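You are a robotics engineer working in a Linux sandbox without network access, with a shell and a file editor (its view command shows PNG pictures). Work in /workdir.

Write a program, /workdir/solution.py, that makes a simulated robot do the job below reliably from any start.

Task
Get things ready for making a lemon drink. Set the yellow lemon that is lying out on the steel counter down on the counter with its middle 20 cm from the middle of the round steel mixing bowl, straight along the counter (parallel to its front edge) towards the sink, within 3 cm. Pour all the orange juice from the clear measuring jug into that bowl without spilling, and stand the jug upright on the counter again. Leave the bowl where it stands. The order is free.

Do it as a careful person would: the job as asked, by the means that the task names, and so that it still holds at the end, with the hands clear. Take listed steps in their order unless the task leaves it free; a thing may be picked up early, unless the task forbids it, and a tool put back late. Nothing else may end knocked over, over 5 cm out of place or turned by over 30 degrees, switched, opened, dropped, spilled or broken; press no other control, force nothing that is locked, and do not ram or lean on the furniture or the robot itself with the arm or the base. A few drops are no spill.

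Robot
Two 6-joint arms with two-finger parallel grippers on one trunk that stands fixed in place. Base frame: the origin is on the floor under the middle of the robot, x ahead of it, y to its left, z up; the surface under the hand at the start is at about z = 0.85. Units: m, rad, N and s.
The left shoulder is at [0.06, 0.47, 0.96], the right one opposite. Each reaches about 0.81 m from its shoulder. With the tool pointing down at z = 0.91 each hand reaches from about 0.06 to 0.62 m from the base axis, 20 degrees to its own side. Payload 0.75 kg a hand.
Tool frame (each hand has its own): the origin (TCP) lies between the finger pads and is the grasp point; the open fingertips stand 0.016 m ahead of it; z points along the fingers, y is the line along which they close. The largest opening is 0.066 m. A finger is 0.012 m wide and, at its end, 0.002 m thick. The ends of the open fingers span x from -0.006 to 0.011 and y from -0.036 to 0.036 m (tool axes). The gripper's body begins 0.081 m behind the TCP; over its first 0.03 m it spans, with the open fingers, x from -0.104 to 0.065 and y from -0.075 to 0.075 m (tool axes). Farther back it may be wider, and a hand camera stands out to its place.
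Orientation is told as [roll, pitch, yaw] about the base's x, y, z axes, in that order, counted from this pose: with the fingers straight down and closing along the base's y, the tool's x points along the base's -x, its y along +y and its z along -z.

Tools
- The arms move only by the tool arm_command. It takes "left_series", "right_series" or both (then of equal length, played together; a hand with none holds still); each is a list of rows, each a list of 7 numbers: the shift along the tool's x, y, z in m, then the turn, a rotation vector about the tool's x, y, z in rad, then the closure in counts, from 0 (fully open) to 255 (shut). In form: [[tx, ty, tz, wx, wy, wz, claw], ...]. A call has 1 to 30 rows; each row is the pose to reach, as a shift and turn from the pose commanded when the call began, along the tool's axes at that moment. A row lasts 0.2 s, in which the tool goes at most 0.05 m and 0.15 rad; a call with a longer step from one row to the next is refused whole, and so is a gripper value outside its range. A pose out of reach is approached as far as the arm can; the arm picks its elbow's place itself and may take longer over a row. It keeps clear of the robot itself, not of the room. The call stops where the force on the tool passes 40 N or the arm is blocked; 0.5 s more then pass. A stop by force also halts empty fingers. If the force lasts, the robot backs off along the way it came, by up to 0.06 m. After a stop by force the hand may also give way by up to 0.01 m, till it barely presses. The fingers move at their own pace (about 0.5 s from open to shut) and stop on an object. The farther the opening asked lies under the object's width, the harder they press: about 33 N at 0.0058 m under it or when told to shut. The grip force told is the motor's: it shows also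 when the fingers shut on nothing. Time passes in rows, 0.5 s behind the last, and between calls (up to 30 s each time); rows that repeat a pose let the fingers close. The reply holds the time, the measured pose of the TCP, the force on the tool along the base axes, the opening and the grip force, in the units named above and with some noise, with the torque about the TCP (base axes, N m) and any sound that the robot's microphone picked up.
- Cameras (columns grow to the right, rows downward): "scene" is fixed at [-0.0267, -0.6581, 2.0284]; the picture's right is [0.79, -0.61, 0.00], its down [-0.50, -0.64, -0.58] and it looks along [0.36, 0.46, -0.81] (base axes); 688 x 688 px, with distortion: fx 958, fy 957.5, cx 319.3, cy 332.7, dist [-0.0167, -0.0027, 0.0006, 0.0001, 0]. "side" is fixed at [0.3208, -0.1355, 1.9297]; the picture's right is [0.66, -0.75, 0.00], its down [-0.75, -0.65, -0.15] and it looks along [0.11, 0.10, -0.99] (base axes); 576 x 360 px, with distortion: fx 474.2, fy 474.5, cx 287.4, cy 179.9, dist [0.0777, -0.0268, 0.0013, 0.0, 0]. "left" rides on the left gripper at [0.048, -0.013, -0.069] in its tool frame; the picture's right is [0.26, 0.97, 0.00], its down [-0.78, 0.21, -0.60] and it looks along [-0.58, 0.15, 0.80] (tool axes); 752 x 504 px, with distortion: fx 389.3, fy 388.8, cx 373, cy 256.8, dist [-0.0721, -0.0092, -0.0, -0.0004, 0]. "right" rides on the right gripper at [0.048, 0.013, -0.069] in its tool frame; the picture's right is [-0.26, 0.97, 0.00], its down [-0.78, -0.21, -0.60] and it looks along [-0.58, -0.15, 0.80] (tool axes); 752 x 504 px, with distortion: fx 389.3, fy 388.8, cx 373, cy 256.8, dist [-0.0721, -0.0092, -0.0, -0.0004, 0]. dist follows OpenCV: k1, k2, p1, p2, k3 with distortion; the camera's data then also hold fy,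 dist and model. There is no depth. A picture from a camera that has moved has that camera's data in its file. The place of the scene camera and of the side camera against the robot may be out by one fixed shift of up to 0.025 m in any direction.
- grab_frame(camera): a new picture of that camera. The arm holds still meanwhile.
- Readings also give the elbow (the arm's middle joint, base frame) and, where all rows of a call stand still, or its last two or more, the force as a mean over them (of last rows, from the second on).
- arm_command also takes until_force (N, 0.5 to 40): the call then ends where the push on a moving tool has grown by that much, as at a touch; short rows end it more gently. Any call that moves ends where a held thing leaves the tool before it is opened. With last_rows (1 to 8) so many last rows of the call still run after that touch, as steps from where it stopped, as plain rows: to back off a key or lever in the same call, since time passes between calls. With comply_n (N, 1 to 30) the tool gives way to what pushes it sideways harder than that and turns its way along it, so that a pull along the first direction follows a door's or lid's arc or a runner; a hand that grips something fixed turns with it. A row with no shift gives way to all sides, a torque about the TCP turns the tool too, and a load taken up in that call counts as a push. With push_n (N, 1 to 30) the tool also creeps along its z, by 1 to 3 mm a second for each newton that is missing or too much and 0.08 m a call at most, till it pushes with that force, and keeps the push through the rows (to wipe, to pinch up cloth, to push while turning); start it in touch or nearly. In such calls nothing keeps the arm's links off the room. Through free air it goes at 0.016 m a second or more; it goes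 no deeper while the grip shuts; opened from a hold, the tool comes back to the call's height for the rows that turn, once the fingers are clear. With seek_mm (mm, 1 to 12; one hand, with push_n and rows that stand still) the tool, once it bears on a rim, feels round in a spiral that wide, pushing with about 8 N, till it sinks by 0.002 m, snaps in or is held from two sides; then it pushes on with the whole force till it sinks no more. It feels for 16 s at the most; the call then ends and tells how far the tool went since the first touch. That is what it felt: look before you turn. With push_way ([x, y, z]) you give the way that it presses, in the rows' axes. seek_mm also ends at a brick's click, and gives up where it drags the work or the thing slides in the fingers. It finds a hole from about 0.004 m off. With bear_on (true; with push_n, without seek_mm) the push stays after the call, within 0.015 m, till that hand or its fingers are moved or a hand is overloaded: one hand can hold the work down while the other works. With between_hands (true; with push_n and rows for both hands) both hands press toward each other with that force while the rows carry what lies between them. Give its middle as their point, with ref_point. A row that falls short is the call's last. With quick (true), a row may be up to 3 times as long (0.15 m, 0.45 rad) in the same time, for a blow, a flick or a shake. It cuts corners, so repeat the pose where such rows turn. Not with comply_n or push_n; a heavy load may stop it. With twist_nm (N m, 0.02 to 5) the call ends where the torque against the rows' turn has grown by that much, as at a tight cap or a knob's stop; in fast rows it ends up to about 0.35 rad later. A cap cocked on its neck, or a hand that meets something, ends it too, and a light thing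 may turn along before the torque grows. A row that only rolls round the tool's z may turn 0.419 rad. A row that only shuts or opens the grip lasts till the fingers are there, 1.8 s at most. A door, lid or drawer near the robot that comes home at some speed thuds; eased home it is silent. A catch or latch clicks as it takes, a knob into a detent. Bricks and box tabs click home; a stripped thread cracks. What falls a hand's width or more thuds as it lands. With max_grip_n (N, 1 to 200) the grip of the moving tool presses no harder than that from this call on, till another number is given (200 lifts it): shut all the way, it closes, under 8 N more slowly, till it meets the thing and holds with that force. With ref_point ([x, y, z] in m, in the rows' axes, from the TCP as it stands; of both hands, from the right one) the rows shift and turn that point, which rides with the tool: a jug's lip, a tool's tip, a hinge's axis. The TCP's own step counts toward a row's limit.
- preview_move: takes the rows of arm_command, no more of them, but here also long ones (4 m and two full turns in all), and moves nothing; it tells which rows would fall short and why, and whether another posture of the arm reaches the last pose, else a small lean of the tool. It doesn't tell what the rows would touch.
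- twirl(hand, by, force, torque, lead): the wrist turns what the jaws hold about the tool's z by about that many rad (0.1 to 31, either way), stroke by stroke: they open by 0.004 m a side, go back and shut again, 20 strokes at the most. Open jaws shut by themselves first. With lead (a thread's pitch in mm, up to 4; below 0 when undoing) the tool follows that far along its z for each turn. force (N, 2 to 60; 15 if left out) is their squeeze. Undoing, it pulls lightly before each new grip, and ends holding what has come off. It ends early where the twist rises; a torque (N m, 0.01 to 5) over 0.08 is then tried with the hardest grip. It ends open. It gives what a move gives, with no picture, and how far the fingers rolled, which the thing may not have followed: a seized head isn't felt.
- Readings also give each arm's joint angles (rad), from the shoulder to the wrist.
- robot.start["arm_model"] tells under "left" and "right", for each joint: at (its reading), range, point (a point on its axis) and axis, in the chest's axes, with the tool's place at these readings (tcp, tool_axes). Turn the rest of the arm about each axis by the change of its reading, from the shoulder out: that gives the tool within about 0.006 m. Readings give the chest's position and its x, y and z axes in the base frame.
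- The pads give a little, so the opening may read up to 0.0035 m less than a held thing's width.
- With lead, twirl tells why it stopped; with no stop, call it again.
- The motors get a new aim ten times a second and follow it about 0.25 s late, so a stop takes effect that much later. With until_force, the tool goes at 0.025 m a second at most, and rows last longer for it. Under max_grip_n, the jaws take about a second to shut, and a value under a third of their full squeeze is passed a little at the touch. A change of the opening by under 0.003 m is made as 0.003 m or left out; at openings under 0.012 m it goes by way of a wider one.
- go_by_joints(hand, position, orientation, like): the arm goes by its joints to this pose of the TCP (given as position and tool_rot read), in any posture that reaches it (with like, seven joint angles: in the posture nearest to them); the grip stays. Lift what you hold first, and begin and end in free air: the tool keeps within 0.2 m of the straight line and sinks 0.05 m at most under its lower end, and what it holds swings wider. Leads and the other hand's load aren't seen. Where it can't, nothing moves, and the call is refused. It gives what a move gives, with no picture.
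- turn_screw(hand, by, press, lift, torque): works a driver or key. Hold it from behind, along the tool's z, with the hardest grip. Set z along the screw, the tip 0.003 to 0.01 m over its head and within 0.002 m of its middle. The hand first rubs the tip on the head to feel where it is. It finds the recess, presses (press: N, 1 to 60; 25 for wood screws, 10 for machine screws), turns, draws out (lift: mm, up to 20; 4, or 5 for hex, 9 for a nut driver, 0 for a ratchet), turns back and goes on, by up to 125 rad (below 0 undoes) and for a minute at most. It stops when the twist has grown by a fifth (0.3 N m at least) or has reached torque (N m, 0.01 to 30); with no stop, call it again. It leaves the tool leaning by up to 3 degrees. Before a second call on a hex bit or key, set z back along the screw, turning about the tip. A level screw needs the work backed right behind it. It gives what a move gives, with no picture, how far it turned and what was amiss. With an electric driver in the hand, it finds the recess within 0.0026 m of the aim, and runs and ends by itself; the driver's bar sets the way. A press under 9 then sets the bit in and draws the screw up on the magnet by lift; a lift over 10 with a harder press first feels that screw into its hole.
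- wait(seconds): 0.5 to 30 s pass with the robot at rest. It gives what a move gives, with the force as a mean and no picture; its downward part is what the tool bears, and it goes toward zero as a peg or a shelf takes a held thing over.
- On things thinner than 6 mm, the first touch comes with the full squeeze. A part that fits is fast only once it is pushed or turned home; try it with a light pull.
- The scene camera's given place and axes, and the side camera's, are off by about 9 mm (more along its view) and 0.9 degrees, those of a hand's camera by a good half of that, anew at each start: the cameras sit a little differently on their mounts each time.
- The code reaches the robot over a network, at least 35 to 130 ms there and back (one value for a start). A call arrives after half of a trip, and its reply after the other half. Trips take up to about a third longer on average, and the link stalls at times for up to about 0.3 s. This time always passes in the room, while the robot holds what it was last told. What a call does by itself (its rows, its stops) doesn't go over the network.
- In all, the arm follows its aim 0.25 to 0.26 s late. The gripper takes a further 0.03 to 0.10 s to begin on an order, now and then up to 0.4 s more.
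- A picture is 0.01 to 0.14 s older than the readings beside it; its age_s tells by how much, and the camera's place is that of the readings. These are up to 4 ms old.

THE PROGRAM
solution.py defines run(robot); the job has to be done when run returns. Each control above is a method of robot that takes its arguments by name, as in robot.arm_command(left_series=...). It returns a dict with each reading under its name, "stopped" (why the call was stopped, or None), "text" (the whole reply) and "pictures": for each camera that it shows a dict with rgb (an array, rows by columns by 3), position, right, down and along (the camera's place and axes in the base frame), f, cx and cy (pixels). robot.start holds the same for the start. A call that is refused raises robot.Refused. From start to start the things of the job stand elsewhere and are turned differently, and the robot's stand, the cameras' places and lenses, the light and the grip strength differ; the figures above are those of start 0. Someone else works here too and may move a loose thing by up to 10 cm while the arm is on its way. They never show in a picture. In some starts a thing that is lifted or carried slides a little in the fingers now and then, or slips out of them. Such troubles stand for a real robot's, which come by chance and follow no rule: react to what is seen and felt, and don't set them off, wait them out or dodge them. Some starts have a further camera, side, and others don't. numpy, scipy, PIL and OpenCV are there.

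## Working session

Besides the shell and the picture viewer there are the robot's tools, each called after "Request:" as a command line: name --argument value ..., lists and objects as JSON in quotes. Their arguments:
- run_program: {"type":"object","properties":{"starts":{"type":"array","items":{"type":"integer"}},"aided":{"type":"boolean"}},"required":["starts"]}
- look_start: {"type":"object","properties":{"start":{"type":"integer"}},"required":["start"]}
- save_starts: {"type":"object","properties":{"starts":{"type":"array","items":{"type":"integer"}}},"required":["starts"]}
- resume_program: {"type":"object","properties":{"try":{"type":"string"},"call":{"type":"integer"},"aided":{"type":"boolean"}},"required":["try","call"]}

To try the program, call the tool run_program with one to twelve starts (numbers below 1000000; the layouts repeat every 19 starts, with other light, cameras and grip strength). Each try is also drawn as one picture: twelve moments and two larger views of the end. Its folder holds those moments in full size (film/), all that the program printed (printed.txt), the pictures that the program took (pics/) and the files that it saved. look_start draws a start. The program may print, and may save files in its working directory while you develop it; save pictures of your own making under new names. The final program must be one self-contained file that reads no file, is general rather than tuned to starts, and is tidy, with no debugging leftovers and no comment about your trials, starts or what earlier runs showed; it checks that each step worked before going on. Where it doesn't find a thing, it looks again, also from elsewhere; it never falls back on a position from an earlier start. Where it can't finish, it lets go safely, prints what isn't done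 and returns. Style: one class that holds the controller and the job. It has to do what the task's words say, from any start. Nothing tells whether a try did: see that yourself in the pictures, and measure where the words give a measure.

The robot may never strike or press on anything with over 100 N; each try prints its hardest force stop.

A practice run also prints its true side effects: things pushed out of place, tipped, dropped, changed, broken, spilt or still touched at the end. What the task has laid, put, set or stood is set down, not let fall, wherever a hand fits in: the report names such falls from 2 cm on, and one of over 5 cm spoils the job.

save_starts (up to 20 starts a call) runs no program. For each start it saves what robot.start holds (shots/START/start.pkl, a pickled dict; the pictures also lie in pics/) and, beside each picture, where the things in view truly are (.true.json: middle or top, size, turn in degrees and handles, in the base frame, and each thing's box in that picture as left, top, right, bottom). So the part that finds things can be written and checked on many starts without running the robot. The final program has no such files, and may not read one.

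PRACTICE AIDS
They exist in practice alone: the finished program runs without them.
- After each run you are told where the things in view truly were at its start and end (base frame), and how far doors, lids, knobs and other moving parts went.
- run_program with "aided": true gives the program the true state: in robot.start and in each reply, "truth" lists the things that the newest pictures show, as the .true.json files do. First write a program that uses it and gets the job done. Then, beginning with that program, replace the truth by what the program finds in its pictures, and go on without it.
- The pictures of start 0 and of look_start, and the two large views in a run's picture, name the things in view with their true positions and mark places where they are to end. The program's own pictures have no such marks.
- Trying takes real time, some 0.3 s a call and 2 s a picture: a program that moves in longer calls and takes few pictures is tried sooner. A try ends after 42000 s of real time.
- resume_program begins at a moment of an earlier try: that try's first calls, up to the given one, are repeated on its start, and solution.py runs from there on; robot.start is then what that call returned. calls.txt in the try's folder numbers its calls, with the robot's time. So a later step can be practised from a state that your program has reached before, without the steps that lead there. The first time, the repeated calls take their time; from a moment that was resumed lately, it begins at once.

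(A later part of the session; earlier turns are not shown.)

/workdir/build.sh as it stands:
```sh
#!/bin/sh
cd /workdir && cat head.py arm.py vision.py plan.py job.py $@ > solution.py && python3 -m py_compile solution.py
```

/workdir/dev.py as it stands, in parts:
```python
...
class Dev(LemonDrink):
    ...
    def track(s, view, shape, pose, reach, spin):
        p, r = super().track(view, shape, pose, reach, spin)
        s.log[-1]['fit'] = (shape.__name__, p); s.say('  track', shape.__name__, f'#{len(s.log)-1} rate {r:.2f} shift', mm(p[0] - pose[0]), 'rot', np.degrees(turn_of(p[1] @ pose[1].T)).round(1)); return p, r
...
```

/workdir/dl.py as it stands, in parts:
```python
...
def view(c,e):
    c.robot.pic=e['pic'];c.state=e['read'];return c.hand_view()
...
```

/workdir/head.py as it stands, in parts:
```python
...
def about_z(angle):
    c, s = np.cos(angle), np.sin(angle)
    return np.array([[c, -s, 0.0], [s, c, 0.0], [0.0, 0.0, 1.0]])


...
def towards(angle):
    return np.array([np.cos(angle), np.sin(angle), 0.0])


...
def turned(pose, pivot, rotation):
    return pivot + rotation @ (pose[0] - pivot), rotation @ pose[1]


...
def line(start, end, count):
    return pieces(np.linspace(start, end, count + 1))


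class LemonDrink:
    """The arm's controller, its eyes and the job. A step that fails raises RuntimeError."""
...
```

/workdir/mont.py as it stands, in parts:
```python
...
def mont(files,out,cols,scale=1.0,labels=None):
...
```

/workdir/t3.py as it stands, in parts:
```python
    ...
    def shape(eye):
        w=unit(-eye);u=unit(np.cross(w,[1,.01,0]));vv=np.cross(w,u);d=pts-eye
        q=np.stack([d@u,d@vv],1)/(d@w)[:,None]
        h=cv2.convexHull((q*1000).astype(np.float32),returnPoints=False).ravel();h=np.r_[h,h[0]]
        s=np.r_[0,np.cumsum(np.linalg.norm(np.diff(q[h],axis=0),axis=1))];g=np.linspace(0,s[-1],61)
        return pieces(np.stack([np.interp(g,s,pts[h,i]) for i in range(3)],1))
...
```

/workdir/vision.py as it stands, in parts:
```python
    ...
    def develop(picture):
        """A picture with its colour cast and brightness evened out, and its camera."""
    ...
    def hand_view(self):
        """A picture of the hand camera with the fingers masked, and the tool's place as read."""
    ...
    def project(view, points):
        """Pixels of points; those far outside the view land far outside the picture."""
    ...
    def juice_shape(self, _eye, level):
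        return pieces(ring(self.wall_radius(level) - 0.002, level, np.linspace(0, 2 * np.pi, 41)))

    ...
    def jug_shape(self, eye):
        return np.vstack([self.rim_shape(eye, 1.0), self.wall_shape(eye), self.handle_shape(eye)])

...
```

```bash
cd /workdir && cat plan.py
```

```text
    # ------------------------------------------------------------- planning

    def viewpoint(self, target, bearing, dip, distance):
        """The pose in reach that comes nearest to showing a point above the fingers in the way asked for."""
        sight = unit(np.array([-0.02, -0.29, 1.0])) @ self.camera_axes
        options = []
        for aside, lean, nearer in itertools.product((0, 0.3, -0.3, 0.6, -0.6, 1.0, -1.0, 1.6, -1.6),
                                                     (0, 0.15, 0.3, 0.45, 0.6, 0.8), (0, 0.04, -0.04, -0.1)):
            axes = self.pointing(bearing + aside, dip - lean)
            pose = (target - axes @ (self.mount + (distance - nearer) * sight), axes)
            cost = (aside / 0.6) ** 2 + (lean / 0.3) ** 2 + (nearer / 0.05) ** 2 + 0.5 * self.strain([pose])
            options.append((cost, pose))
        return next((pose for _, pose in ranked(options) if self.clearance([pose]) > 0.04), None)

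    def jug_hold(self, point, side, dip):
        """The jug's pose in the tool's frame when a point of it is pinched from within and without."""
        axes = self.pointing(heading(point) + side * np.pi / 2, dip).T
        return -axes @ point - GRIP_DEPTH * UP, axes

    def grip_cost(self, jug, hold):
        """The cost of the hand's way to or from the jug where it stands."""
        grip = tool_for(jug, hold)
        path = [drawn_back(grip, back) for back in np.linspace(JUG_STANDOFF, 0, 4)] + [raised(grip, 0.04)]
        return self.cost(path, "jug")

    def tipping(self, side, swing, skew, short):
        """Poses of the jug for each row of the pour: briskly to near the first drop, then slowly.

        It is tipped across the arm's line (swing), a little askew of its spout
        (skew) and short of the bowl's middle, all of which save reach.
        """
        outward = unit((self.bowl - self.shoulder) * FLAT)
        way = heading(outward) + side * swing
        ready = np.arctan((JUG_HEIGHT - self.level) / 0.075) - 0.22
        poses = []
        for tilt in np.r_[np.arange(0, ready, 0.045), np.arange(ready, np.radians(FULL_TILT), 0.0175)]:
            axes = turn(tilt * towards(way + np.pi / 2)) @ about_z(way + np.pi - side * skew)
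            foot = JUG_HEIGHT * np.cos(tilt) + (JUG_LIP[0] + JUG_FOOT_RADIUS) * np.sin(tilt)
            lip = (self.bowl - 0.02 * towards(way) + (BOWL_HEIGHT + POUR_GAP + max(foot, 0.0)) * UP
                   - (short + 0.14 * max(1 - tilt / ready, 0.0)) * outward)
            poses.append((lip - axes @ JUG_LIP, axes))
        return poses

    def plan_tipping(self, side, hold):
        """The cost and the tool's poses of the easiest pour with this hold."""
        styles = itertools.product((1.57, 1.4), (0.0, 0.2, 0.35, 0.45), np.arange(0, 0.075, 0.01))
        best = (np.inf, None)
        for cost, style in ranked(((skew / 0.35) ** 2 + (short / 0.03) ** 2 + 1.57 - swing, (swing, skew, short))
                                  for swing, skew, short in styles):
            if cost < best[0]:
                poses = [tool_for(jug, hold) for jug in self.tipping(side, *style)]
                best = cheapest([best, (cost + 4 * self.cost(poses[::3], "jug"), poses)])
        return best

    def plan_carry(self, start, end, hold):
        """The cost and the poses of a lift of the jug and its swing to a pose in the air."""
        body = JUG_POINTS @ hold[1].T + hold[0]
        options = []
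        for lift in (0.17, 0.12, 0.085):
            swing = self.swung(raised(start, lift), end)
            poses = self.between(start, raised(start, lift), 0.014) + swing
            options.append((self.cost(poses, "jug") + tightness(self.clearance(swing, "jug", body=body)), poses))
        return cheapest(options)

    def plan_pour(self):
        """The cost, and the side and hold, of the best grip on the handle that can carry the jug and pour."""
        holds = [(side, dip, self.jug_hold(HANDLE_GRIP, side, dip))
                 for side in (1, -1) for dip in np.radians([20, 25, 32, 40])]
        best = (np.inf, None)
        for cost, side, hold in ranked((self.grip_cost(self.jug, hold) + ((dip - 0.44) / 0.25) ** 2, side, hold)
                                       for side, dip, hold in holds):
            tipping, poses = self.plan_tipping(side, hold) if cost < best[0] else (np.inf, None)
            if poses:
                carry = self.plan_carry(tool_for(self.jug, hold), poses[0], hold)[0]
                best = cheapest([best, (cost + tipping + carry, (side, hold))])
        return best

    def stands(self, turns):
        """Free poses for the jug on the counter with the given turns, each after its cost."""
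        place, axes = self.jug
        (x0, x1), (y0, y1) = STANDING_ROOM
        spots = [place] + [np.array([x, y, place[2]]) for x in (x0, x1) for y in np.arange(y0, y1, 0.04)]
        poses = [(10 * apart(spot, place) + abs(yaw), (spot, about_z(yaw) @ axes)) for spot in spots for yaw in turns]
        return ranked((cost + tightness(self.clearance([pose], "jug", -1.0, JUG_POINTS)), pose) for cost, pose in poses)

    def with_jug_at(self, pose, plan):
        """What a plan would cost if the jug stood elsewhere."""
        jug, self.jug = self.jug, pose
        cost = plan()[0]
        self.jug = jug
        return cost

    def plan_stand(self, hold):
        """Where to stand the jug after the pour: where it was, unless that is in the lemon's way."""
        best = (np.inf, None)
        for cost, pose in self.stands((0.0, 0.5, -0.5)):
            if cost < best[0]:
                cost += self.grip_cost(pose, hold) + self.plan_carry(tool_for(pose, hold), self.aim, hold)[0]
            if cost < best[0]:
                hindrance = 0.0 if self.lemon is None else min(self.with_jug_at(pose, self.plan_lemon), 20.0)
                best = cheapest([best, (cost + max(hindrance - 2.0, 0.0), pose)])
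        return best[1] or self.jug

    def plan_turn(self, plan):
        """A hold on the rim from above and a pose to bring the jug to with it, where a plan can work; or None."""
        holds = [self.jug_hold(ring(JUG_RIM_RADIUS - 0.002, JUG_HEIGHT - 0.008, angle), side, dip)
                 for angle in np.radians([70, 100, 130, -70, -100, -130]) for side in (1, -1) for dip in (1.57, 1.3)]
        holds = ranked((self.grip_cost(self.jug, hold), hold) for hold in holds)
        for _, pose in self.stands(steps(1.2, 0.4))[:60]:
            ways = [(cost + self.grip_cost(pose, hold) + self.cost(self.swung(
                raised(tool_for(self.jug, hold), 0.02), raised(tool_for(pose, hold), 0.02)), "jug"), hold)
                for cost, hold in holds[:8]]
            way = [(place, self.jug[1]) for place in np.linspace(self.jug[0], pose[0], 8)]
            cost, hold = cheapest(ways)
            if cost < 3 and self.clearance(way, "jug", -1.0, JUG_POINTS) > 0.01 and self.with_jug_at(pose, plan) < 8:
                return hold, pose
        return None

    def lemon_goal(self):
        return (self.bowl + LEMON_GAP * TO_SINK) * FLAT + (COUNTER_Z + LEMON_RADIUS) * UP

    @staticmethod
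    def lemon_approach(grip):
        """The poses from which the hand looks at the lemon on its way in."""
        place, axes = grip
        return [(place + axes @ offset, axes) for offset in ([0.02, 0, -0.12], [0, 0, -0.06], [0, 0, -0.03])]

    def lemon_grips(self, place, bearings):
        """The ways to hold the lemon at a place on the counter as (cost, dip, pose), the best first."""
        options = []
        for (bearing, fault), dip in itertools.product(bearings, np.radians(np.arange(45, 116, 10))):
            grip = drawn_back((place, self.pointing(bearing, dip)), 0.002)
            path = self.lemon_approach(grip) + [grip, raised(grip, LEMON_LIFT)]
            options.append((fault + self.cost(path, "lemon", 0.0) + ((dip - 1.15) / 0.6) ** 2, dip, grip))
        return ranked(options)

    def plan_lemon_carry(self, take, lay):
        """The cost and the poses of the lowest free way for the held lemon, to just above where it is laid."""
        options = []
        for lift in (LEMON_LIFT, 0.19):
            swing = self.swung(raised(take, lift), raised(lay, lift))
            poses = (self.between(take, raised(take, lift), 0.012) + swing
                     + self.between(swing[-1], raised(lay, 0.02), 0.012))
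            gap = self.clearance(swing, "lemon", -1.0, np.zeros((1, 3))) - LEMON_RADIUS
            options.append((self.cost(poses, "lemon", 0.0) + tightness(gap) + 30 * (lift - LEMON_LIFT), poses))
        return cheapest(options)

    def plan_laying(self, takes):
        """The cost and the best pair of poses for taking the lemon, of those given, and laying it."""
        lays = self.lemon_grips(self.lemon_goal(), [(bearing, 0.0) for bearing in np.arange(0, 6.28, 0.26)])
        pairs = ranked((take[0] + lay[0] + ((take[1] - lay[1]) / 0.25) ** 2, take[2], lay[2])
                       for take in takes for lay in lays if abs(take[1] - lay[1]) < 0.6)
        best = (np.inf, None)
        for cost, take, lay in pairs[:100]:
            if cost < best[0]:
                best = cheapest([best, (cost + self.plan_lemon_carry(take, lay)[0], (take, lay))])
        return best

    def plan_lemon(self):
        """The same for all grips across the lemon's waist."""
        place, axes = self.lemon
        along = [(heading(axes[:, 0]) + end + aside, (aside / 0.25) ** 2)
                 for end in (0, np.pi) for aside in (0, 0.2, -0.2, 0.35, -0.35)]
        return self.plan_laying(self.lemon_grips(place, along))
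```

```bash
cd /workdir && cat job.py dev.py
```

```text
    # ------------------------------------------------------- finding things

    def glance(self, pictures=None):
        """Update the bowl and the lemon from the fixed cameras; returns their views."""
        views = {name: self.develop(pictures[name]) if pictures else self.view_of(name) for name in self.shifts}
        bowls = {name: self.bowl_in(view) for name, view in views.items()}
        lemons = {name: self.lemon_in(view) for name, view in views.items()}
        self.seen_bowl = {name: place for name, (place, rate) in bowls.items() if rate > 0.2}
        self.seen_lemon = {name: pose for name, pose in lemons.items() if pose}
        if self.seen_bowl:
            self.bowl = self.agreed(self.seen_bowl)
        if self.seen_lemon:
            place = self.agreed({name: pose[0] for name, pose in self.seen_lemon.items()})
            self.lemon = place, list(self.seen_lemon.values())[-1][1]
        return views

    def agreed(self, places):
        return np.mean([place + self.shifts[name] for name, place in places.items()], axis=0)

    def look_at(self, target, bearing, dip, distance):
        pose = self.viewpoint(target, bearing, dip, distance)
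        if pose is None:
            return None
        self.travel(pose)
        return self.hand_view()

    def scan(self):
        """Views of the hand camera along the counter; the arm's moves also uncover the fixed cameras'."""
        for y in (-0.3, -0.1, 0.1, -0.45, 0.25):
            spot = np.array([0.43, y, COUNTER_Z])
            view = self.look_at(spot + 0.1 * UP, 0.6 * heading(spot - self.shoulder), 1.3, 0.38)
            if view:
                yield spot, view

    def bowl_guesses(self):
        if self.bowl is not None:
            yield self.bowl
        for _, view in self.scan():
            self.glance()
            place, rate = self.bowl_in(view)
            if self.seen_bowl or rate > 0.15:
                yield self.bowl if self.seen_bowl else place

    def find_bowl(self):
        """Measure the bowl with the hand camera, and bring the fixed cameras into line with that."""
        for near in self.bowl_guesses():
            view = self.look_at(near + BOWL_HEIGHT * UP, heading(near - self.shoulder), 1.1, 0.38)
            pose, rate = self.track(view, self.bowl_shape, (near, np.eye(3)), 0.06, 0.06) if view else (None, 0)
            if rate > 0.3:
                self.bowl = self.levelled(view, pose)[0][0] * FLAT + COUNTER_Z * UP
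                for name, place in self.seen_bowl.items():
                    if apart(self.bowl, place) < 0.08:
                        self.shifts[name] = self.bowl - place
                self.bowl_checked = True
                return
        raise RuntimeError("the bowl was not found")

    def jug_guesses(self):
        if self.jug is not None:
            yield self.jug[0]
        spots = [(-rate, place + self.shifts[name])
                 for name, view in self.glance().items() for rate, place in self.jug_spots_in(view)]
        for _, place in ranked(spots)[:3]:
            yield place
        for spot, view in self.scan():
            pose = self.jug_in(view, spot)
            if pose:
                yield self.levelled(view, pose)[0][0]

    def find_jug(self):
        """Measure the upright jug and its juice from above."""
        for near in self.jug_guesses():
            for bearing in (0.2, 0.6):
                view = self.look_at(near + 0.11 * UP, bearing, 1.4, 0.3)
                pose = view and self.jug_in(view, near)
                if not pose:
                    break
                self.jug, self.level = self.levelled(view, pose)[0], self.level_in(view, pose)
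                if apart(self.jug[0], near) < 0.05:
                    return
                near = self.jug[0]
        raise RuntimeError("the jug was not found standing upright")

    def park(self, aside=0.0):
        self.travel((self.shoulder + [0.22, aside - 0.03, 0.28], self.pointing(2 * aside, 1.4)))

    def find_lemon(self):
        """Find the lemon, and measure how far it is from its goal."""
        for aside in (0.0, -0.15, 0.15):
            self.park(aside)
            self.glance()
            misses = [pose[0] - self.seen_bowl[name] - LEMON_GAP * TO_SINK
                      for name, pose in self.seen_lemon.items() if name in self.seen_bowl]
            if misses:
                self.lemon_miss = apart(np.mean(misses, axis=0), 0)
                return
        for _, view in self.scan():
            pose = self.lemon_in(view)
            if pose:
                self.lemon, self.lemon_miss = pose, apart(pose[0], self.lemon_goal())
                return
        raise RuntimeError("the lemon was not found")

    # -------------------------------------------------------------- the jug

    def follow_jug(self, view, twist, reach, spin):
        """The jug's pose in a view close by, where the hand's tilt is misread by twist."""
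        expected = turned(self.jug, view["tool"], twist.T)
        pose, rate = self.track(view, self.filled_jug_shape, expected, reach, spin) if view else (None, 0)
        if rate < 0.17:
            raise RuntimeError("the jug is no longer where it was seen")
        return pose

    def take_jug(self, hold):
        """Steer the fingers round the jug's handle or rim by the hand camera, and shut them."""
        place, axes = self.jug
        bearing = heading(tool_for(self.jug, hold)[1][:, 1]) - np.pi / 2
        view = self.look_at(place + axes @ [0.035, 0.0, 0.085], bearing, 0.95, 0.27)
        if view is None:
            raise RuntimeError("the jug can't be looked at from the side")
        self.jug, twist = self.levelled(view, self.follow_jug(view, np.eye(3), 0.036, 0.05))
        place, axes = tool_for(self.jug, hold)
        grip = (place, twist.T @ axes)
        self.release = JUG_OPENING
        self.set_opening(JUG_OPENING)
        self.travel(drawn_back(grip, JUG_STANDOFF))
        for back in (JUG_STANDOFF, 0.045):
            self.slide(drawn_back(grip, back), 0.003)
            view = self.hand_view()
            seen = turned(self.follow_jug(view, twist, 0.018, 0.02), view["tool"], twist)
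            shift = tool_for(seen, hold)[0] - grip[0]
            self.jug, grip = (self.jug[0] + shift, self.jug[1]), (grip[0] + shift, grip[1])
        self.slide(grip)
        width = self.set_opening(0.0, max_grip_n=200)
        return width, twist

    def set_down(self, pose, press):
        """Lower the load from just above a pose until the counter bears it, then let go."""
        self.slide(raised(pose, 0.02), 0.003)
        self.play(self.between(self.aim, raised(self.aim, -0.02 - press), 0.004))
        self.let_go()

    def let_go(self):
        """Open the fingers as far as there is room, and draw them back."""
        self.set_opening(self.release)
        self.play(self.between(self.aim, drawn_back(self.aim, 0.09), 0.015))
        self.release = FULL_OPENING
        self.set_opening(FULL_OPENING)

    def tip(self, poses):
        """Tip the jug along the poses, let it drain, and right it again whatever happens."""
        self.slide(poses[0], 0.006)
        try:
            self.follow(poses[1:])
            self.state = self.robot.wait(seconds=4)
        finally:
            if self.held_width:
                self.follow(poses[:self.nearest(poses) + 1:3][::-1])

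    def stand_jug(self, hold, twist):
        """Bring the jug back from the air and stand it on the counter."""
        self.glance()
        self.jug = self.plan_stand(hold)
        place, axes = tool_for(self.jug, hold)
        grip = (place, twist.T @ axes)
        way = self.plan_carry(grip, self.pose(), hold)[1]
        way = way or self.between(grip, raised(grip, 0.085), 0.014) + self.swung(raised(grip, 0.085), self.pose())
        self.follow(way[:1:-1])
        self.set_down(grip, 0.002)

    def turn_jug(self, plan):
        """Take the jug by its rim and stand it so that a plan can work."""
        way = self.plan_turn(plan)
        if way is None:
            raise RuntimeError("the jug stands where the arm can't work with it")
        hold, goal = way
        _, twist = self.take_jug(hold)
        place, axes = tool_for(goal, hold)
        grip, end = self.pose(), (place, twist.T @ axes)
        self.jug = goal
        self.follow(self.between(grip, raised(grip, 0.02), 0.005) + self.swung(raised(grip, 0.02), raised(end, 0.02)))
        self.set_down(end, 0.002)
        self.find_jug()

    def pour_juice(self):
        self.find_jug()
        if self.level > 0 and self.plan_pour()[1] is None:
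            self.turn_jug(self.plan_pour)
        if self.level > 0:
            self.empty_jug()
            self.find_jug()
        self.poured = self.level == 0

    def empty_jug(self):
        plan = self.plan_pour()[1]
        if plan is None:
            raise RuntimeError("no grip on the handle reaches the bowl")
        side, hold = plan
        width, twist = self.take_jug(hold)
        if not 0.006 < width < 0.014:
            raise RuntimeError("the fingers missed the handle")
        self.held_width = width
        grip = self.pose()
        poses = self.plan_tipping(side, hold)[1]
        way = poses and self.plan_carry(grip, poses[0], hold)[1]
        if not way:
            raise RuntimeError("there is no free way from the jug to the bowl")
        try:
            self.follow(way, 30)
            self.glance()
            poses = self.plan_tipping(side, hold)[1]
            if poses is None:
                raise RuntimeError("the bowl is out of reach")
            self.tip(poses)
        finally:
            if self.held_width:
                self.stand_jug(hold, twist)

    # ------------------------------------------------------------ the lemon

    def take_lemon(self, grip):
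        """Steer the open fingers round the lemon by the hand camera, and shut them gently."""
        self.travel(self.lemon_approach(grip)[0])
        for stage, reach in enumerate((0.036, 0.02, 0.012)):
            self.slide(self.lemon_approach(grip)[stage], 0.003 if stage else 0.006)
            lemon = self.lemon_near(self.hand_view(), reach)
            if lemon is None or abs(lemon[1][:, 0] @ grip[1][:, 1]) > 0.55:
                raise RuntimeError("the lemon is no longer as it was seen")
            self.lemon = lemon
            grip = drawn_back((lemon[0], grip[1]), 0.002)
        self.slide(grip)
        width = self.set_opening(0.0, max_grip_n=LEMON_SQUEEZE)
        if not 0.045 < width < 0.0645:
            raise RuntimeError("the fingers missed the lemon")
        self.held_width = width

    def lay_lemon(self):
        self.find_lemon()
        if self.lemon_miss < LEMON_TOLERANCE / 2:
            return
        if self.plan_lemon()[1] is None and self.jug is not None:
            self.turn_jug(self.plan_lemon)
        plan = self.plan_lemon()[1]
        if plan is None:
            raise RuntimeError("the lemon or its goal is out of reach")
        take, lay = plan
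        self.lemon_miss = np.inf
        self.take_lemon(take)
        grip = self.pose()
        # The lemon in the hand tells how far off each fixed camera is in this part of the counter.
        for name, pose in self.seen_lemon.items():
            shift = (grip[0] + 0.002 * grip[1][:, 2] - pose[0]) * FLAT
            if apart(shift, self.shifts[name]) < 0.035:
                self.shifts[name] = shift
        if self.seen_bowl:
            self.bowl = self.agreed(self.seen_bowl)
        lay = drawn_back((self.lemon_goal(), lay[1]), 0.002)
        lay[0][2] = grip[0][2]
        way = self.plan_lemon_carry(grip, lay)[1]
        if way is None:
            raise RuntimeError("there is no free way for the lemon")
        try:
            self.follow(way, 30)
        finally:
            if self.held_width:
                place, axes = self.pose()
                self.set_down(lay if apart(place, lay[0]) < 0.03 else (place * FLAT + lay[0][2] * UP, axes), 0.005)
        self.lemon = self.lemon_goal(), about_z(heading(lay[1][:, 1]) - np.pi / 2)
        self.find_lemon()

    # -------------------------------------------------------------- the job

    def attempt(self, step):
        """Run a step; if it fails, say why and free the hand. True if it ran to its end."""
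        try:
            step()
            return True
        except (RuntimeError, self.robot.Refused) as trouble:
            print(f"{step.__name__}: {trouble}")
        try:
            if self.clearance([self.aim]) < 0.08 or self.opening != FULL_OPENING:
                self.let_go()
        except self.robot.Refused as trouble:
            print(f"let_go: {trouble}")
        return False

    def work(self):
        self.glance(self.robot.start["pictures"])
        for _ in range(ROUNDS):
            if not self.bowl_checked and not self.attempt(self.find_bowl):
                continue
            if not self.poured:
                self.attempt(self.pour_juice)
            self.attempt(self.lay_lemon)
            if self.poured and self.lemon_miss < LEMON_TOLERANCE / 2:
                break
        self.attempt(self.park)
        if not self.poured:
            print("Not done: the jug was not seen standing upright and empty.")
        if self.lemon_miss > LEMON_TOLERANCE:
            print("Not done: the lemon was not seen at its place beside the bowl.")


def run(robot):
    LemonDrink(robot).work()


import pickle, time
np.set_printoptions(precision=3, suppress=True, linewidth=200)
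mm = lambda v: np.round(np.array(v) * 1000).astype(int).tolist()


class Spy:
    def __init__(s, robot):
        s.r = robot; s.start = robot.start; s.Refused = robot.Refused; s.truth = {}; s.note(robot.start); s.fmax = 0
    def note(s, r):
        for t in r.get('truth') or []: s.truth[t['name']] = t
        return r
    def grab_frame(s, **k):
        r = s.note(s.r.grab_frame(**k)); s.pic = r['pictures'][k['camera']]; return r
    def wait(s, **k): return s.note(s.r.wait(**k))
    def arm_command(s, **k):
        r = s.note(s.r.arm_command(**k)); s.fmax = max(s.fmax, np.linalg.norm(r['right_ft_force']))
        if r['stopped']: print('   STOP', r['clock'], r['stopped'], r['text'][:300].replace('\n', ' '))
        return r


class Dev(LemonDrink):
    log = []
    def t(s, name):
        t = s.robot.truth.get(name)
        return None if t is None else np.array(t['centre'])
    def tjug(s):
        j = s.robot.truth.get('printed measuring jug')
        if j is None: return None
        y = np.radians(j['yaw']); c = np.array(j['centre']) - .0133 * towards(y); c[2] -= .0725
        return c, about_z(y)
    def say(s, *a): print(f"[{s.state['clock']:.0f}]", *a, flush=True)
    def hand_view(s):
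        v = super().hand_view(); s.snap('view'); return v
    def snap(s, tag, cam=None):
        if cam: s.robot.grab_frame(camera=cam)
        s.log.append(dict(tag=tag, cam=cam or 'right', pic=s.robot.pic, truth=dict(s.robot.truth), read={k: v for k, v in s.state.items() if k not in ('pictures', 'truth', 'arm_model')}, aim=s.aim, jug=s.jug, lemon=s.lemon, level=s.level, mount=s.mount, bowl=s.bowl))
    def track(s, view, shape, pose, reach, spin):
        p, r = super().track(view, shape, pose, reach, spin)
        s.log[-1]['fit'] = (shape.__name__, p); s.say('  track', shape.__name__, f'#{len(s.log)-1} rate {r:.2f} shift', mm(p[0] - pose[0]), 'rot', np.degrees(turn_of(p[1] @ pose[1].T)).round(1)); return p, r
    def jug_in(s, view, near):
        p = super().jug_in(view, near)
        if p: s.log[-1]['fit'] = ('jug_shape', p)
        s.say('  jug_in', f'#{len(s.log)-1}', p and f"match {s.match(view, s.jug_shape, p):.2f} juice {s.juice_share(view, p):.2f}"); return p
    def lemon_near(s, view, reach):
        p = super().lemon_near(view, reach)
        if p: s.log[-1]['fit'] = ('lemon_shape', p)
        s.say('  lemon_near', f'#{len(s.log)-1}', p and (mm(p[0] - s.lemon[0]), round(np.degrees(heading(p[1][:, 0]))), round(s.match(view, s.lemon_shape, p, 'colour'), 2))); return p
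    def find_bowl(s):
        super().find_bowl(); b = s.t('steel mixing bowl')
        s.say('bowl', s.bowl, 'mount', mm(s.mount - s.given_mount), round(s.mount_rate, 2), 'shifts', {k: mm(v) for k, v in s.shifts.items()}, b is not None and ('err', mm((s.bowl - b)[:2])))
    def find_jug(s):
        super().find_jug(); j = s.tjug()
        s.say('jug', s.jug[0], round(np.degrees(heading(s.jug[1][:, 0]))), 'level', round(s.level, 4), j and ('err', mm(s.jug[0] - j[0]), round(np.degrees(heading(j[1].T @ s.jug[1][:, 0])))))
    def find_lemon(s):
        super().find_lemon(); l, b = s.t('lemon'), s.t('steel mixing bowl')
        s.say('lemon', s.lemon[0], 'miss', {n: mm((p[0] - s.seen_bowl[n] - .2 * TO_SINK)[:2]) for n, p in s.seen_lemon.items() if n in s.seen_bowl}, l is not None and ('true miss', mm((l - b - .2 * TO_SINK)[:2])))
    def take_jug(s, hold):
        j0 = s.tjug(); r = super().take_jug(hold); s.hold = hold
        if s.robot.truth: s.snap('shut', 'right')
        j = s.tjug(); s.say('took jug w', r[0], 'dip', round(np.degrees(np.arcsin(-hold[1][2, 2]))), 'twist', np.degrees(turn_of(r[1])).round(1), j and ('nudged', mm(j[0] - j0[0]), round(np.degrees(heading(j0[1].T @ j[1][:, 0])))))
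        return r
    def held(s, tag):
        if not s.robot.truth: return
        s.snap(tag, list(s.shifts)[-1]); j = s.robot.truth['printed measuring jug']; p, a = s.pose()
        ja = a @ s.hold[1]; jp = p + a @ s.hold[0]; c = jp + ja @ [.0133, 0, .0725]
        s.say('  ', tag, 'tilt', j['tilt'], 'read', round(np.degrees(np.arccos(ja[2, 2]))), 'centre true-read', mm(np.array(j['centre']) - c), 'low', j['foot_top_z'][0], 'lip-bowl', mm((np.array(j['centre']) + ja @ (JUG_LIP - [.0133, 0, .0725]) - s.t('steel mixing bowl'))[:2]), 'trail', mm(s.aim[0] - p), 'F', round(np.linalg.norm(s.state['right_ft_force'])), 'w', s.state['right_gripper_width'])
    tipping_now = False
    def play(s, poses, **k):
        r = super().play(poses, **k)
        if s.tipping_now and len(poses) > 8: s.held('tip')
        return r
    def tip(s, poses):
        s.held('staged')
        if s.robot.truth: s.snap('inhand', 'right')
        s.say('tip span', round(max(np.linalg.norm(s.wrist(p)) for p in poses), 3), 'bowl', s.bowl)
        s.tipping_now = True
        try: super().tip(poses)
        finally: s.tipping_now = False
        if s.robot.truth: s.snap('inhand2', 'right')
    def take_lemon(s, grip):
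        l0 = s.t('lemon'); s.say('take lemon bearing', round(np.degrees(heading(grip[1][:, 1]))) - 90, 'dip', round(np.degrees(np.arctan2(-grip[1][2, 2], -grip[1][2, 0]))))
        super().take_lemon(grip)
        if s.robot.truth: s.snap('shut', 'right')
        s.say('took lemon w', s.held_width, s.state['right_grasp_force'], l0 is not None and ('nudged', mm(s.t('lemon') - l0), 'tcp-lemon', mm(s.pose()[0] - s.t('lemon'))))
    def let_go(s):
        if s.robot.truth and s.opening == 0:
            s.snap('down', 'right'); n = 'lemon' if s.release == FULL_OPENING else 'printed measuring jug'; t = s.robot.truth[n]
            s.say('  down', n, t['centre'], 'tilt', t['tilt'], 'foot', t['foot_top_z'][0], 'trail', mm(s.aim[0] - s.pose()[0]))
        super().let_go()
    def turn_jug(s, plan):
        s.say('TURN JUG for', plan.__name__); super().turn_jug(plan)
    def plan_stand(s, hold):
        p = super().plan_stand(hold); s.say('stand shift', mm(p[0] - s.jug[0]), round(np.degrees(heading(s.jug[1].T @ p[1][:, 0])))); return p


def run(robot):
    d = Dev(Spy(robot)); t = time.process_time()
    try: d.work()
    finally:
        d.say('END fmax', round(d.robot.fmax), 'cpu', round(time.process_time() - t))
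        pickle.dump((d.log, dict(robot.start)), open('log.pkl', 'wb'))
```

```bash
cd /workdir && python3 - <<'E'
s=open('job.py').read()
s=s.replace('''        expected = turned(self.jug, view["tool"], twist.T)
        pose, rate = self.track(view, self.filled_jug_shape, expected, reach, spin) if view else (None, 0)
''','''        expected = turned(self.jug, view["tool"], twist.T)
        pose, rate = self.track(view, self.filled_jug_shape, expected, reach, spin)
''')
open('job.py','w').write(s)
E
./build.sh dev.py && echo ok
```

```text
ok
```

Request:
run_program --starts '[5]' --aided true

```text
start 5: the program crashed; ended at 17 s after 8 calls; force stops 0; side effects: none; picture: runs/008_start5/film.png
truly, at the start (base frame, m): lemon middle [0.318, 0.014, 0.878], turned 171.0 degrees; steel counter top top [0.625, -0.28, 0.85], turned -90.0 degrees; printed measuring jug middle [0.38, -0.196, 0.922], turned 86.0 degrees; steel mixing bowl middle [0.473, 0.23, 0.912], turned -90.0 degrees; nail brush middle [0.56, -0.35, 0.867], turned -102.0 degrees; dish brush middle [0.57, -0.54, 0.87], turned -86.0 degrees; scouring pad middle [0.6, 0.52, 0.855]
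truly, at the end (base frame, m): lemon middle [0.318, 0.014, 0.878], turned 171.0 degrees; steel counter top top [0.625, -0.28, 0.85], turned -90.0 degrees; printed measuring jug middle [0.38, -0.196, 0.922], turned 86.0 degrees; steel mixing bowl middle [0.473, 0.23, 0.912], turned -90.0 degrees; nail brush middle [0.56, -0.35, 0.867], turned -102.0 degrees; scouring pad middle [0.6, 0.52, 0.855]
 'side': [-13, -6, 0]} ('err', [-6, 5])
[12]   jug_in #1 match 0.48 juice 0.38
[12] jug [ 0.384 -0.207  0.851] 89 level 0.026 ('err', [5, 2, 1], 3)
[17] END fmax 17 cpu 8
Traceback (most recent call last):
  File "solution.py", line 1283, in run
    try: d.work()
         ~~~~~~^^
  File "solution.py", line 1171, in work
    self.attempt(self.pour_juice)
    ~~~~~~~~~~~~^^^^^^^^^^^^^^^^^
  File "solution.py", line 1154, in attempt
    step()
    ~~~~^^
  File "solution.py", line 1068, in pour_juice
    self.empty_jug()
    ~~~~~~~~~~~~~~^^
  File "solution.py", line 1077, in empty_jug
    width, twist = self.take_jug(hold)
                   ~~~~~~~~~~~~~^^^^^^
  File "solution.py", line 1243, in take_jug
    j0 = s.tjug(); r = super().take_jug(hold); s.hold = hold
                       ~~~~~~~~~~~~~~~~^^^^^^
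  File "solution.py", line 999, in take_jug
    self.jug, twist = self.levelled(view, self.follow_jug(view, np.eye(3), 0.036, 0.05))
                                          ~~~~~~~~~~~~~~~^^^^^^^^^^^^^^^^^^^^^^^^^^^^^^
  File "solution.py", line 987, in follow_jug
    pose, rate = self.track(view, self.filled_jug_shape, expected, reach, spin)
                 ~~~~~~~~~~^^^^^^^^^^^^^^^^^^^^^^^^^^^^^^^^^^^^^^^^^^^^^^^^^^^^
  File "solution.py", line 1223, in track
    p, r = super().track(view, shape, pose, reach, spin)
           ~~~~~~~~~~~~~^^^^^^^^^^^^^^^^^^^^^^^^^^^^^^^^
  File "solution.py", line 609, in track
    rates = self.sweep(view, shape, pose, moves, blur=3.0)[1] - 0.02 * (moves ** 2).sum(1) / reach ** 2
            ~~~~~~~~~~^^^^^^^^^^^^^^^^^^^^^^^^^^^^^^^^^^^^
  File "solution.py", line 569, in sweep
    rates = self.rates(view, self.outline(view, shape, pose), pose[0], moves, kind, blur)
                             ~~~~~~~~~~~~^^^^^^^^^^^^^^^^^^^
  File "solution.py", line 542, in outline
    return shape(axes.T @ (view["place"] - place)) @ axes.T + place
           ~~~~~^^^^^^^^^^^^^^^^^^^^^^^^^^^^^^^^^^
  File "solution.py", line 535, in filled_jug_shape
    return np.vstack([self.jug_shape(eye)] + [self.juice_shape(eye, self.level)] * (self.level > 0))
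                                             ~~~~~~~~~~~~~~~~~~~~~~~~~~~~~~~~~~~~^~~~~~~~~~~~~~~~~~
TypeError: can't multiply sequence by non-int of type 'numpy.bool'
```

```bash
cd /workdir && python3 - <<'E'
s=open('vision.py').read()
s=s.replace('''        return np.vstack([self.jug_shape(eye)] + [self.juice_shape(eye, self.level)] * (self.level > 0))
''','''        juice = [self.juice_shape(eye, self.level)] if self.level > 0 else []
        return np.vstack([self.jug_shape(eye)] + juice)
''')
open('vision.py','w').write(s)
E
./build.sh dev.py && echo ok
```

```text
ok
```

Request:
run_program --starts '[5]' --aided true

```text
start 5: the program ran to its end; ended at 338 s after 201 calls; force stops 0; side effects: none; picture: runs/009_start5/film.png
truly, at the start (base frame, m): lemon middle [0.318, 0.014, 0.878], turned 171.0 degrees; steel counter top top [0.625, -0.28, 0.85], turned -90.0 degrees; printed measuring jug middle [0.38, -0.196, 0.922], turned 86.0 degrees; steel mixing bowl middle [0.473, 0.23, 0.912], turned -90.0 degrees; nail brush middle [0.56, -0.35, 0.867], turned -102.0 degrees; dish brush middle [0.57, -0.54, 0.87], turned -86.0 degrees; scouring pad middle [0.6, 0.52, 0.855]
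truly, at the end (base frame, m): lemon middle [0.318, 0.014, 0.878], turned 171.0 degrees; steel counter top top [0.625, -0.28, 0.85], turned -90.0 degrees; printed measuring jug middle [0.387, -0.195, 0.922], turned 88.0 degrees; steel mixing bowl middle [0.473, 0.23, 0.912], turned -90.0 degrees; scouring pad middle [0.6, 0.52, 0.855]
truly, parts that move: fridge power switch turns from -9 (shut) to 9 (open) degrees: 9 at the start, 9 to 9 on the way, 9 at the end; fridge thermostat dial turns from -60 (shut) to 60 (open) degrees: 0 at the start, 0 to 0 on the way, 0 at the end; first fridge door turns from 0 (shut) to 105 (open) degrees: 0 at the start, 0 to 0 on the way, 0 at the end
on bearing -11 dip 65
[116]   lemon_near #18 ([9, -10, 0], 176, 0.29)
[118]   lemon_near #19 ([0, 0, -2], 176, 0.16)
[122]   lemon_near #20 None
lay_lemon: the lemon is no longer as it was seen
[132] lemon [0.309 0.022 0.879] miss {'scene': [-157, -11], 'side': [-162, -18]} ('true miss', [-155, -16])
[132] take lemon bearing -11 dip 65
[141]   lemon_near #21 ([9, -10, 0], 176, 0.29)
[148]   lemon_near #22 ([0, 0, -2], 177, 0.16)
[152]   lemon_near #23 None
lay_lemon: the lemon is no longer as it was seen
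[163] lemon [0.309 0.022 0.879] miss {'scene': [-157, -11], 'side': [-162, -17]} ('true miss', [-155, -16])
[163] take lemon bearing -10 dip 65
[171]   lemon_near #24 ([9, -10, 0], 177, 0.29)
[175]   lemon_near #25 ([0, 0, -1], 176, 0.16)
[178]   lemon_near #26 None
lay_lemon: the lemon is no longer as it was seen
[189] lemon [0.309 0.022 0.879] miss {'scene': [-157, -11], 'side': [-162, -18]} ('true miss', [-155, -16])
[189] take lemon bearing -10 dip 65
[197]   lemon_near #27 ([9, -10, 0], 176, 0.29)
[203]   lemon_near #28 ([1, -1, -3], 179, 0.18)
[208]   lemon_near #29 None
lay_lemon: the lemon is no longer as it was seen
[218] lemon [0.309 0.022 0.879] miss {'scene': [-157, -11], 'side': [-162, -18]} ('true miss', [-155, -16])
[218] take lemon bearing -10 dip 65
[227]   lemon_near #30 ([9, -10, 0], 176, 0.29)
[234]   lemon_near #31 ([-1, 0, -1], 176, 0.16)
[240]   lemon_near #32 None
lay_lemon: the lemon is no longer as it was seen
[251] lemon [0.309 0.023 0.879] miss {'scene': [-157, -11], 'side': [-162, -17]} ('true miss', [-155, -16])
[251] take lemon bearing -10 dip 65
[260]   lemon_near #33 ([10, -10, 0], 177, 0.3)
[265]   lemon_near #34 ([-1, 0, -1], 176, 0.18)
[270]   lemon_near #35 None
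lay_lemon: the lemon is no longer as it was seen
[282] lemon [0.309 0.023 0.879] miss {'scene': [-156, -11], 'side': [-162, -17]} ('true miss', [-155, -16])
[282] take lemon bearing -10 dip 65
[289]   lemon_near #36 ([9, -10, 0], 176, 0.28)
[294]   lemon_near #37 ([1, -1, -3], 179, 0.18)
[298]   lemon_near #38 None
lay_lemon: the lemon is no longer as it was seen
[309] lemon [0.309 0.023 0.879] miss {'scene': [-157, -11], 'side': [-162, -17]} ('true miss', [-155, -16])
[309] take lemon bearing -10 dip 65
[317]   lemon_near #39 ([10, -10, 0], 177, 0.29)
[323]   lemon_near #40 ([-1, 0, -1], 177, 0.17)
[328]   lemon_near #41 None
lay_lemon: the lemon is no longer as it was seen
Not done: the lemon was not seen at its place beside the bowl.
[338] END fmax 30 cpu 55
```

```bash
cd /workdir && head -50 runs/009_start5/printed.txt; cat dl.py; cat mont.py
```

```text
[6]   track bowl_shape #0 rate 0.41 shift [-5, -18, -6] rot [-3.4 -1.4  1. ]
[6] bowl [0.469 0.237 0.85 ] mount [-7, -1, 3] 0.57 shifts {'scene': [-13, 1, 0], 'side': [-11, -4, 0]} ('err', [-4, 7])
[13]   jug_in #1 match 0.48 juice 0.39
[13] jug [ 0.384 -0.207  0.851] 90 level 0.026 ('err', [5, 2, 1], 4)
[18]   track filled_jug_shape #2 rate 0.45 shift [2, -9, 6] rot [-2.9 -0.7 -0.1]
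[23]   track filled_jug_shape #3 rate 0.36 shift [-2, -2, 2] rot [-0.4 -0.9 -0.5]
[28]   track filled_jug_shape #4 rate 0.36 shift [1, -2, 1] rot [-0.5 -0.1 -1.3]
[34] took jug w 0.0095 dip 25 twist [2.9 0.7 0. ] ('nudged', [3, 1, 0], -2)
[43]    staged tilt 10 read 2 centre true-read [-3, 5, -7] low 0.969 lip-bowl [-113, -133] trail [-3, -5, 34] F 11 w 0.0095
[43] tip span 0.58 bowl [0.469 0.237 0.85 ]
[50]    tip tilt 50 read 40 centre true-read [-6, 6, -1] low 0.989 lip-bowl [-57, -25] trail [2, -4, 19] F 30 w 0.0092
[54]    tip tilt 68 read 59 centre true-read [-5, 4, 3] low 0.982 lip-bowl [-47, -14] trail [1, -5, 11] F 6 w 0.0092
[58]    tip tilt 84 read 75 centre true-read [-6, 4, 5] low 0.979 lip-bowl [-49, -17] trail [0, -4, 8] F 6 w 0.0092
[62]    tip tilt 99 read 91 centre true-read [-4, 3, 8] low 0.975 lip-bowl [-48, -19] trail [1, -5, 14] F 25 w 0.0092
[66]    tip tilt 116 read 108 centre true-read [-2, 2, 10] low 0.989 lip-bowl [-45, -20] trail [0, -4, 13] F 28 w 0.0092
[77]    tip tilt 78 read 71 centre true-read [-5, 3, 4] low 0.939 lip-bowl [-46, -16] trail [-7, -10, 48] F 11 w 0.0092
[80]    tip tilt 8 read 1 centre true-read [-1, 0, -7] low 1.002 lip-bowl [-117, -140] trail [-3, -10, 23] F 19 w 0.0092
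[80] stand shift [0, 0, 0] 0
[94]   down printed measuring jug [0.387, -0.195, 0.923] tilt 0 foot 0.85 trail [-2, 1, -5]
[103]   jug_in #17 match 0.46 juice 0.02
[103] jug [ 0.391 -0.205  0.851] 91 level 0.0 ('err', [4, 4, 1], 3)
[108] lemon [0.309 0.022 0.879] miss {'scene': [-157, -11], 'side': [-162, -18]} ('true miss', [-155, -16])
[108] take lemon bearing -11 dip 65
[116]   lemon_near #18 ([9, -10, 0], 176, 0.29)
[118]   lemon_near #19 ([0, 0, -2], 176, 0.16)
[122]   lemon_near #20 None
lay_lemon: the lemon is no longer as it was seen
[132] lemon [0.309 0.022 0.879] miss {'scene': [-157, -11], 'side': [-162, -18]} ('true miss', [-155, -16])
[132] take lemon bearing -11 dip 65
[141]   lemon_near #21 ([9, -10, 0], 176, 0.29)
[148]   lemon_near #22 ([0, 0, -2], 177, 0.16)
[152]   lemon_near #23 None
lay_lemon: the lemon is no longer as it was seen
[163] lemon [0.309 0.022 0.879] miss {'scene': [-157, -11], 'side': [-162, -17]} ('true miss', [-155, -16])
[163] take lemon bearing -10 dip 65
[171]   lemon_near #24 ([9, -10, 0], 177, 0.29)
[175]   lemon_near #25 ([0, 0, -1], 176, 0.16)
[178]   lemon_near #26 None
lay_lemon: the lemon is no longer as it was seen
[189] lemon [0.309 0.022 0.879] miss {'scene': [-157, -11], 'side': [-162, -18]} ('true miss', [-155, -16])
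[189] take lemon bearing -10 dip 65
[197]   lemon_near #27 ([9, -10, 0], 176, 0.29)
[203]   lemon_near #28 ([1, -1, -3], 179, 0.18)
[208]   lemon_near #29 None
lay_lemon: the lemon is no longer as it was seen
[218] lemon [0.309 0.022 0.879] miss {'scene': [-157, -11], 'side': [-162, -18]} ('true miss', [-155, -16])
[218] take lemon bearing -10 dip 65
[227]   lemon_near #30 ([9, -10, 0], 176, 0.29)
[234]   lemon_near #31 ([-1, 0, -1], 176, 0.16)
[240]   lemon_near #32 None
import pickle,sys,numpy as np,cv2
exec(open('head.py').read()+open('arm.py').read()+open('vision.py').read())
from mont import mont
class Fake:
    def __init__(s,start): s.start=start
    def grab_frame(s,camera): return {'pictures':{camera:s.pic}}
def load(n,run='007'):
    log,start=pickle.load(open(f'runs/{run}_start{n}/log.pkl','rb'))
    f=Fake(start);return log,LemonDrink(f)
def view(c,e):
    c.robot.pic=e['pic'];c.state=e['read'];return c.hand_view()
def tjug(e):
    j=e['truth']['printed measuring jug'];y=np.radians(j['yaw']);c=np.array(j['centre'])-.0133*towards(y);c[2]=.85
    return c,about_z(y)
def tlem(e):
    L=e['truth']['lemon'];return np.array(L['centre']),about_z(np.radians(L['yaw']))
def draw(c,img,v,shape,pose,col):
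    p,a=pose;o=shape(a.T@(v['place']-p))@a.T+p
    for s in c.project(v,o):
        if np.abs(s).max()<3000: cv2.line(img,tuple((s[0]*16).astype(int)),tuple((s[1]*16).astype(int)),col,1,cv2.LINE_AA,4)
S=[20,21,23,25,26,28,34,35]
np.set_printoptions(precision=3,suppress=True,linewidth=200)
mm=lambda v:np.round(np.array(v)*1000,1).tolist()
def calib(c,pic):
    v=c.develop(pic);v['place']=c.given_mount;v['axes']=c.camera_axes
    sh=np.arange(-.012,.0121,.001)
    pose,r=c.sweep(v,c.finger_shape,(np.zeros(3),np.eye(3)),c.grid(*[(w,sh) for w in np.eye(6)[:3]]),blur=2.)
    pose,rate=c.fit(v,c.finger_shape,pose,[.001,.001,.001,0,0,0],blurs=(1.2,.8))
    return pose,rate,v
def calibrate(c):
    v=c.develop(c.robot.start['pictures']['right']);v['place']=c.given_mount;v['axes']=c.camera_axes
    sh=np.arange(-.016,.0161,.001)
    pose,r=c.sweep(v,c.finger_shape,(np.zeros(3),np.eye(3)),c.grid(*[(w,sh) for w in np.eye(6)[:3]]),blur=2.)
    pose,rate=c.fit(v,c.finger_shape,pose,[.001,.001,.001,.004,.004,.008],blurs=(1.2,.8))
    c.mount=c.given_mount-pose[0]
    return pose,rate
def hidden(v,fitp,truep):
    # true tool = T_true * T_fit^-1 * read tool
    p,a=v['tool'];R=truep[1]@fitp[1].T
    pt=truep[0]+R@(p-fitp[0]);at=R@a
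    return pt-p,np.degrees(turn_of(R)),a.T@(pt-p),np.degrees(turn_of(a.T@at))
import sys
from PIL import Image, ImageDraw
def mont(files,out,cols,scale=1.0,labels=None):
    ims=[Image.open(f).convert('RGB') if isinstance(f,str) else Image.fromarray(f) for f in files]
    ims=[i.resize((int(i.width*scale),int(i.height*scale)),Image.LANCZOS) for i in ims]
    w=max(i.width for i in ims);h=max(i.height for i in ims)
    rows=(len(ims)+cols-1)//cols
    M=Image.new('RGB',(w*cols,h*rows))
    for k,i in enumerate(ims):
        M.paste(i,((k%cols)*w,(k//cols)*h))
        ImageDraw.Draw(M).text(((k%cols)*w+3,(k//cols)*h+3),str(labels[k]) if labels else (files[k][-34:] if isinstance(files[k],str) else str(k)),fill=(255,0,0))
    M.save(out)
if __name__=='__main__':
    mont(sys.argv[4:],sys.argv[1],int(sys.argv[2]),float(sys.argv[3]))
```

View /workdir/runs/009_start5/film.png

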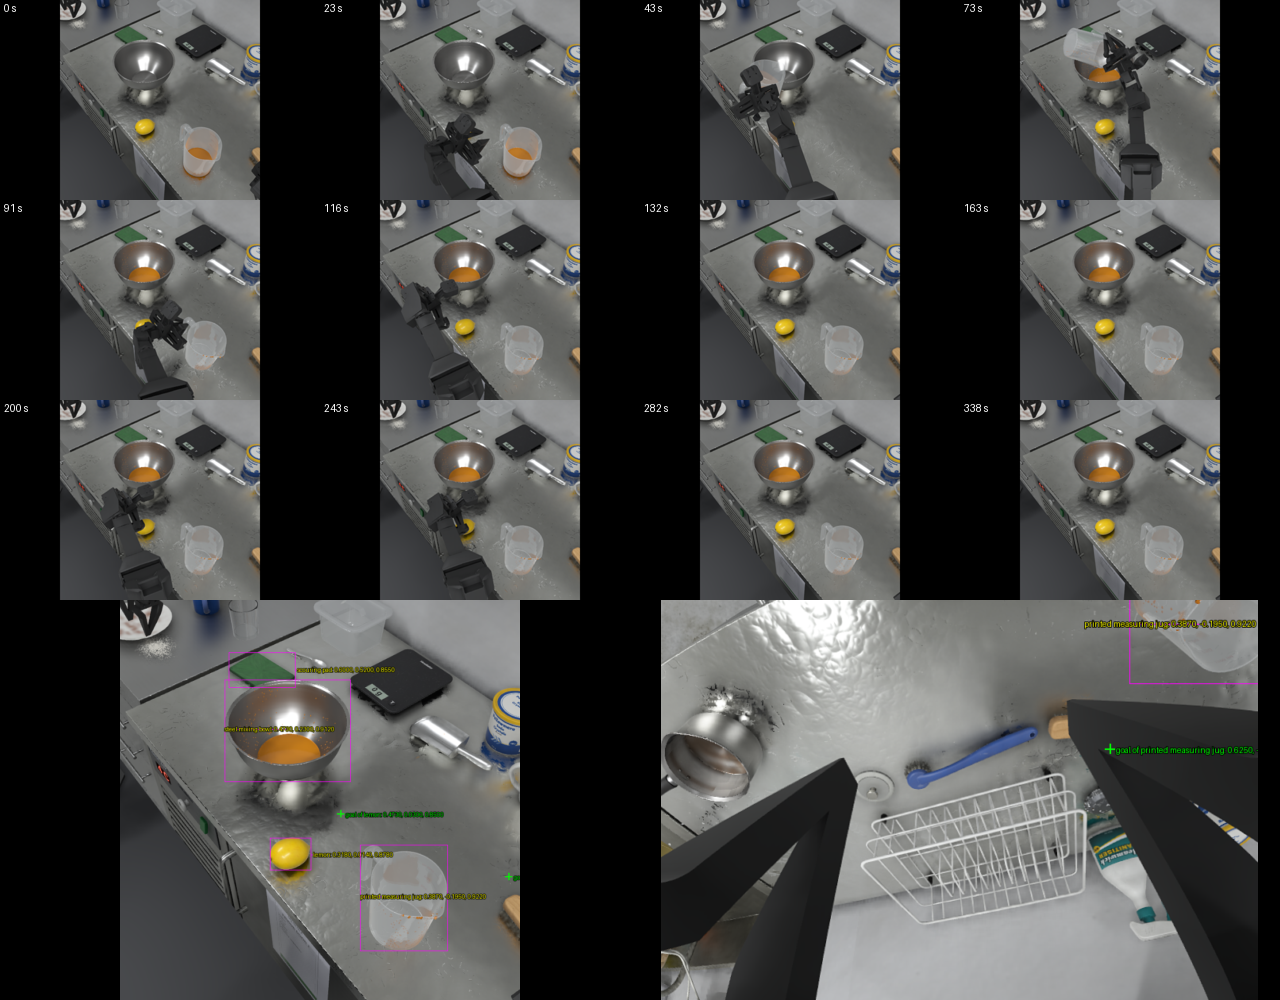

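```bash
cd /workdir && cat > dl.py <<'E'
import pickle,sys,glob,numpy as np,cv2
exec(''.join(open(f).read() for f in ('head.py','arm.py','vision.py','plan.py','job.py')))
from mont import mont
np.set_printoptions(precision=3,suppress=True,linewidth=200)
mm=lambda v:np.round(np.array(v)*1000,1).tolist()
class Fake:
    def __init__(s,start): s.start=start
    def grab_frame(s,camera): return {'pictures':{camera:s.pic}}
def load(run):
    log,start=pickle.load(open(glob.glob(f'runs/{run}*/log.pkl')[0],'rb'))
    return log,LemonDrink(Fake(start))
def view(c,e):
    c.robot.pic=e['pic'];c.state=e['read'];c.mount=e['mount'];c.mount_rate=1;c.jug=e['jug'];c.lemon=e['lemon'];c.level=e['level'];c.bowl=e['bowl']
    return c.hand_view() if e['cam']=='right' else c.develop(e['pic'])
def tjug(e):
    j=e['truth']['printed measuring jug'];y=np.radians(j['yaw']);c=np.array(j['centre'])-.0133*towards(y);c[2]=.85
    return c,about_z(y)
def tlem(e):
    L=e['truth']['lemon'];return np.array(L['centre']),about_z(np.radians(L['yaw']))
def draw(c,img,v,shape,pose,col):
    p,a=pose;o=shape(a.T@(v['place']-p))@a.T+p
    for s in c.project(v,o):
        if np.abs(s).max()<3000: cv2.line(img,tuple((s[0]*16).astype(int)),tuple((s[1]*16).astype(int)),col,1,cv2.LINE_AA,4)
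def show(run,idx,out='v/show.png',cols=3,scale=.7):
    log,c=load(run);ims=[]
    for i in idx:
        e=log[i];v=view(c,e);img=e['pic']['rgb'].copy()
        if 'fit' in e: draw(c,img,v,getattr(c,e['fit'][0]),e['fit'][1],(0,0,255))
        cs,_=cv2.findContours(v['free'],cv2.RETR_LIST,cv2.CHAIN_APPROX_SIMPLE);cv2.drawContours(img,cs,-1,(0,255,0),1)
        ims.append(img)
    mont(ims,out,cols,scale,[f"{i} {log[i]['tag']}" for i in idx])
if __name__=='__main__':
    show(sys.argv[1],[int(a) for a in sys.argv[2:]])
E
python3 dl.py 009 18 19 20 2 3 4
```

```text
(no output)
```

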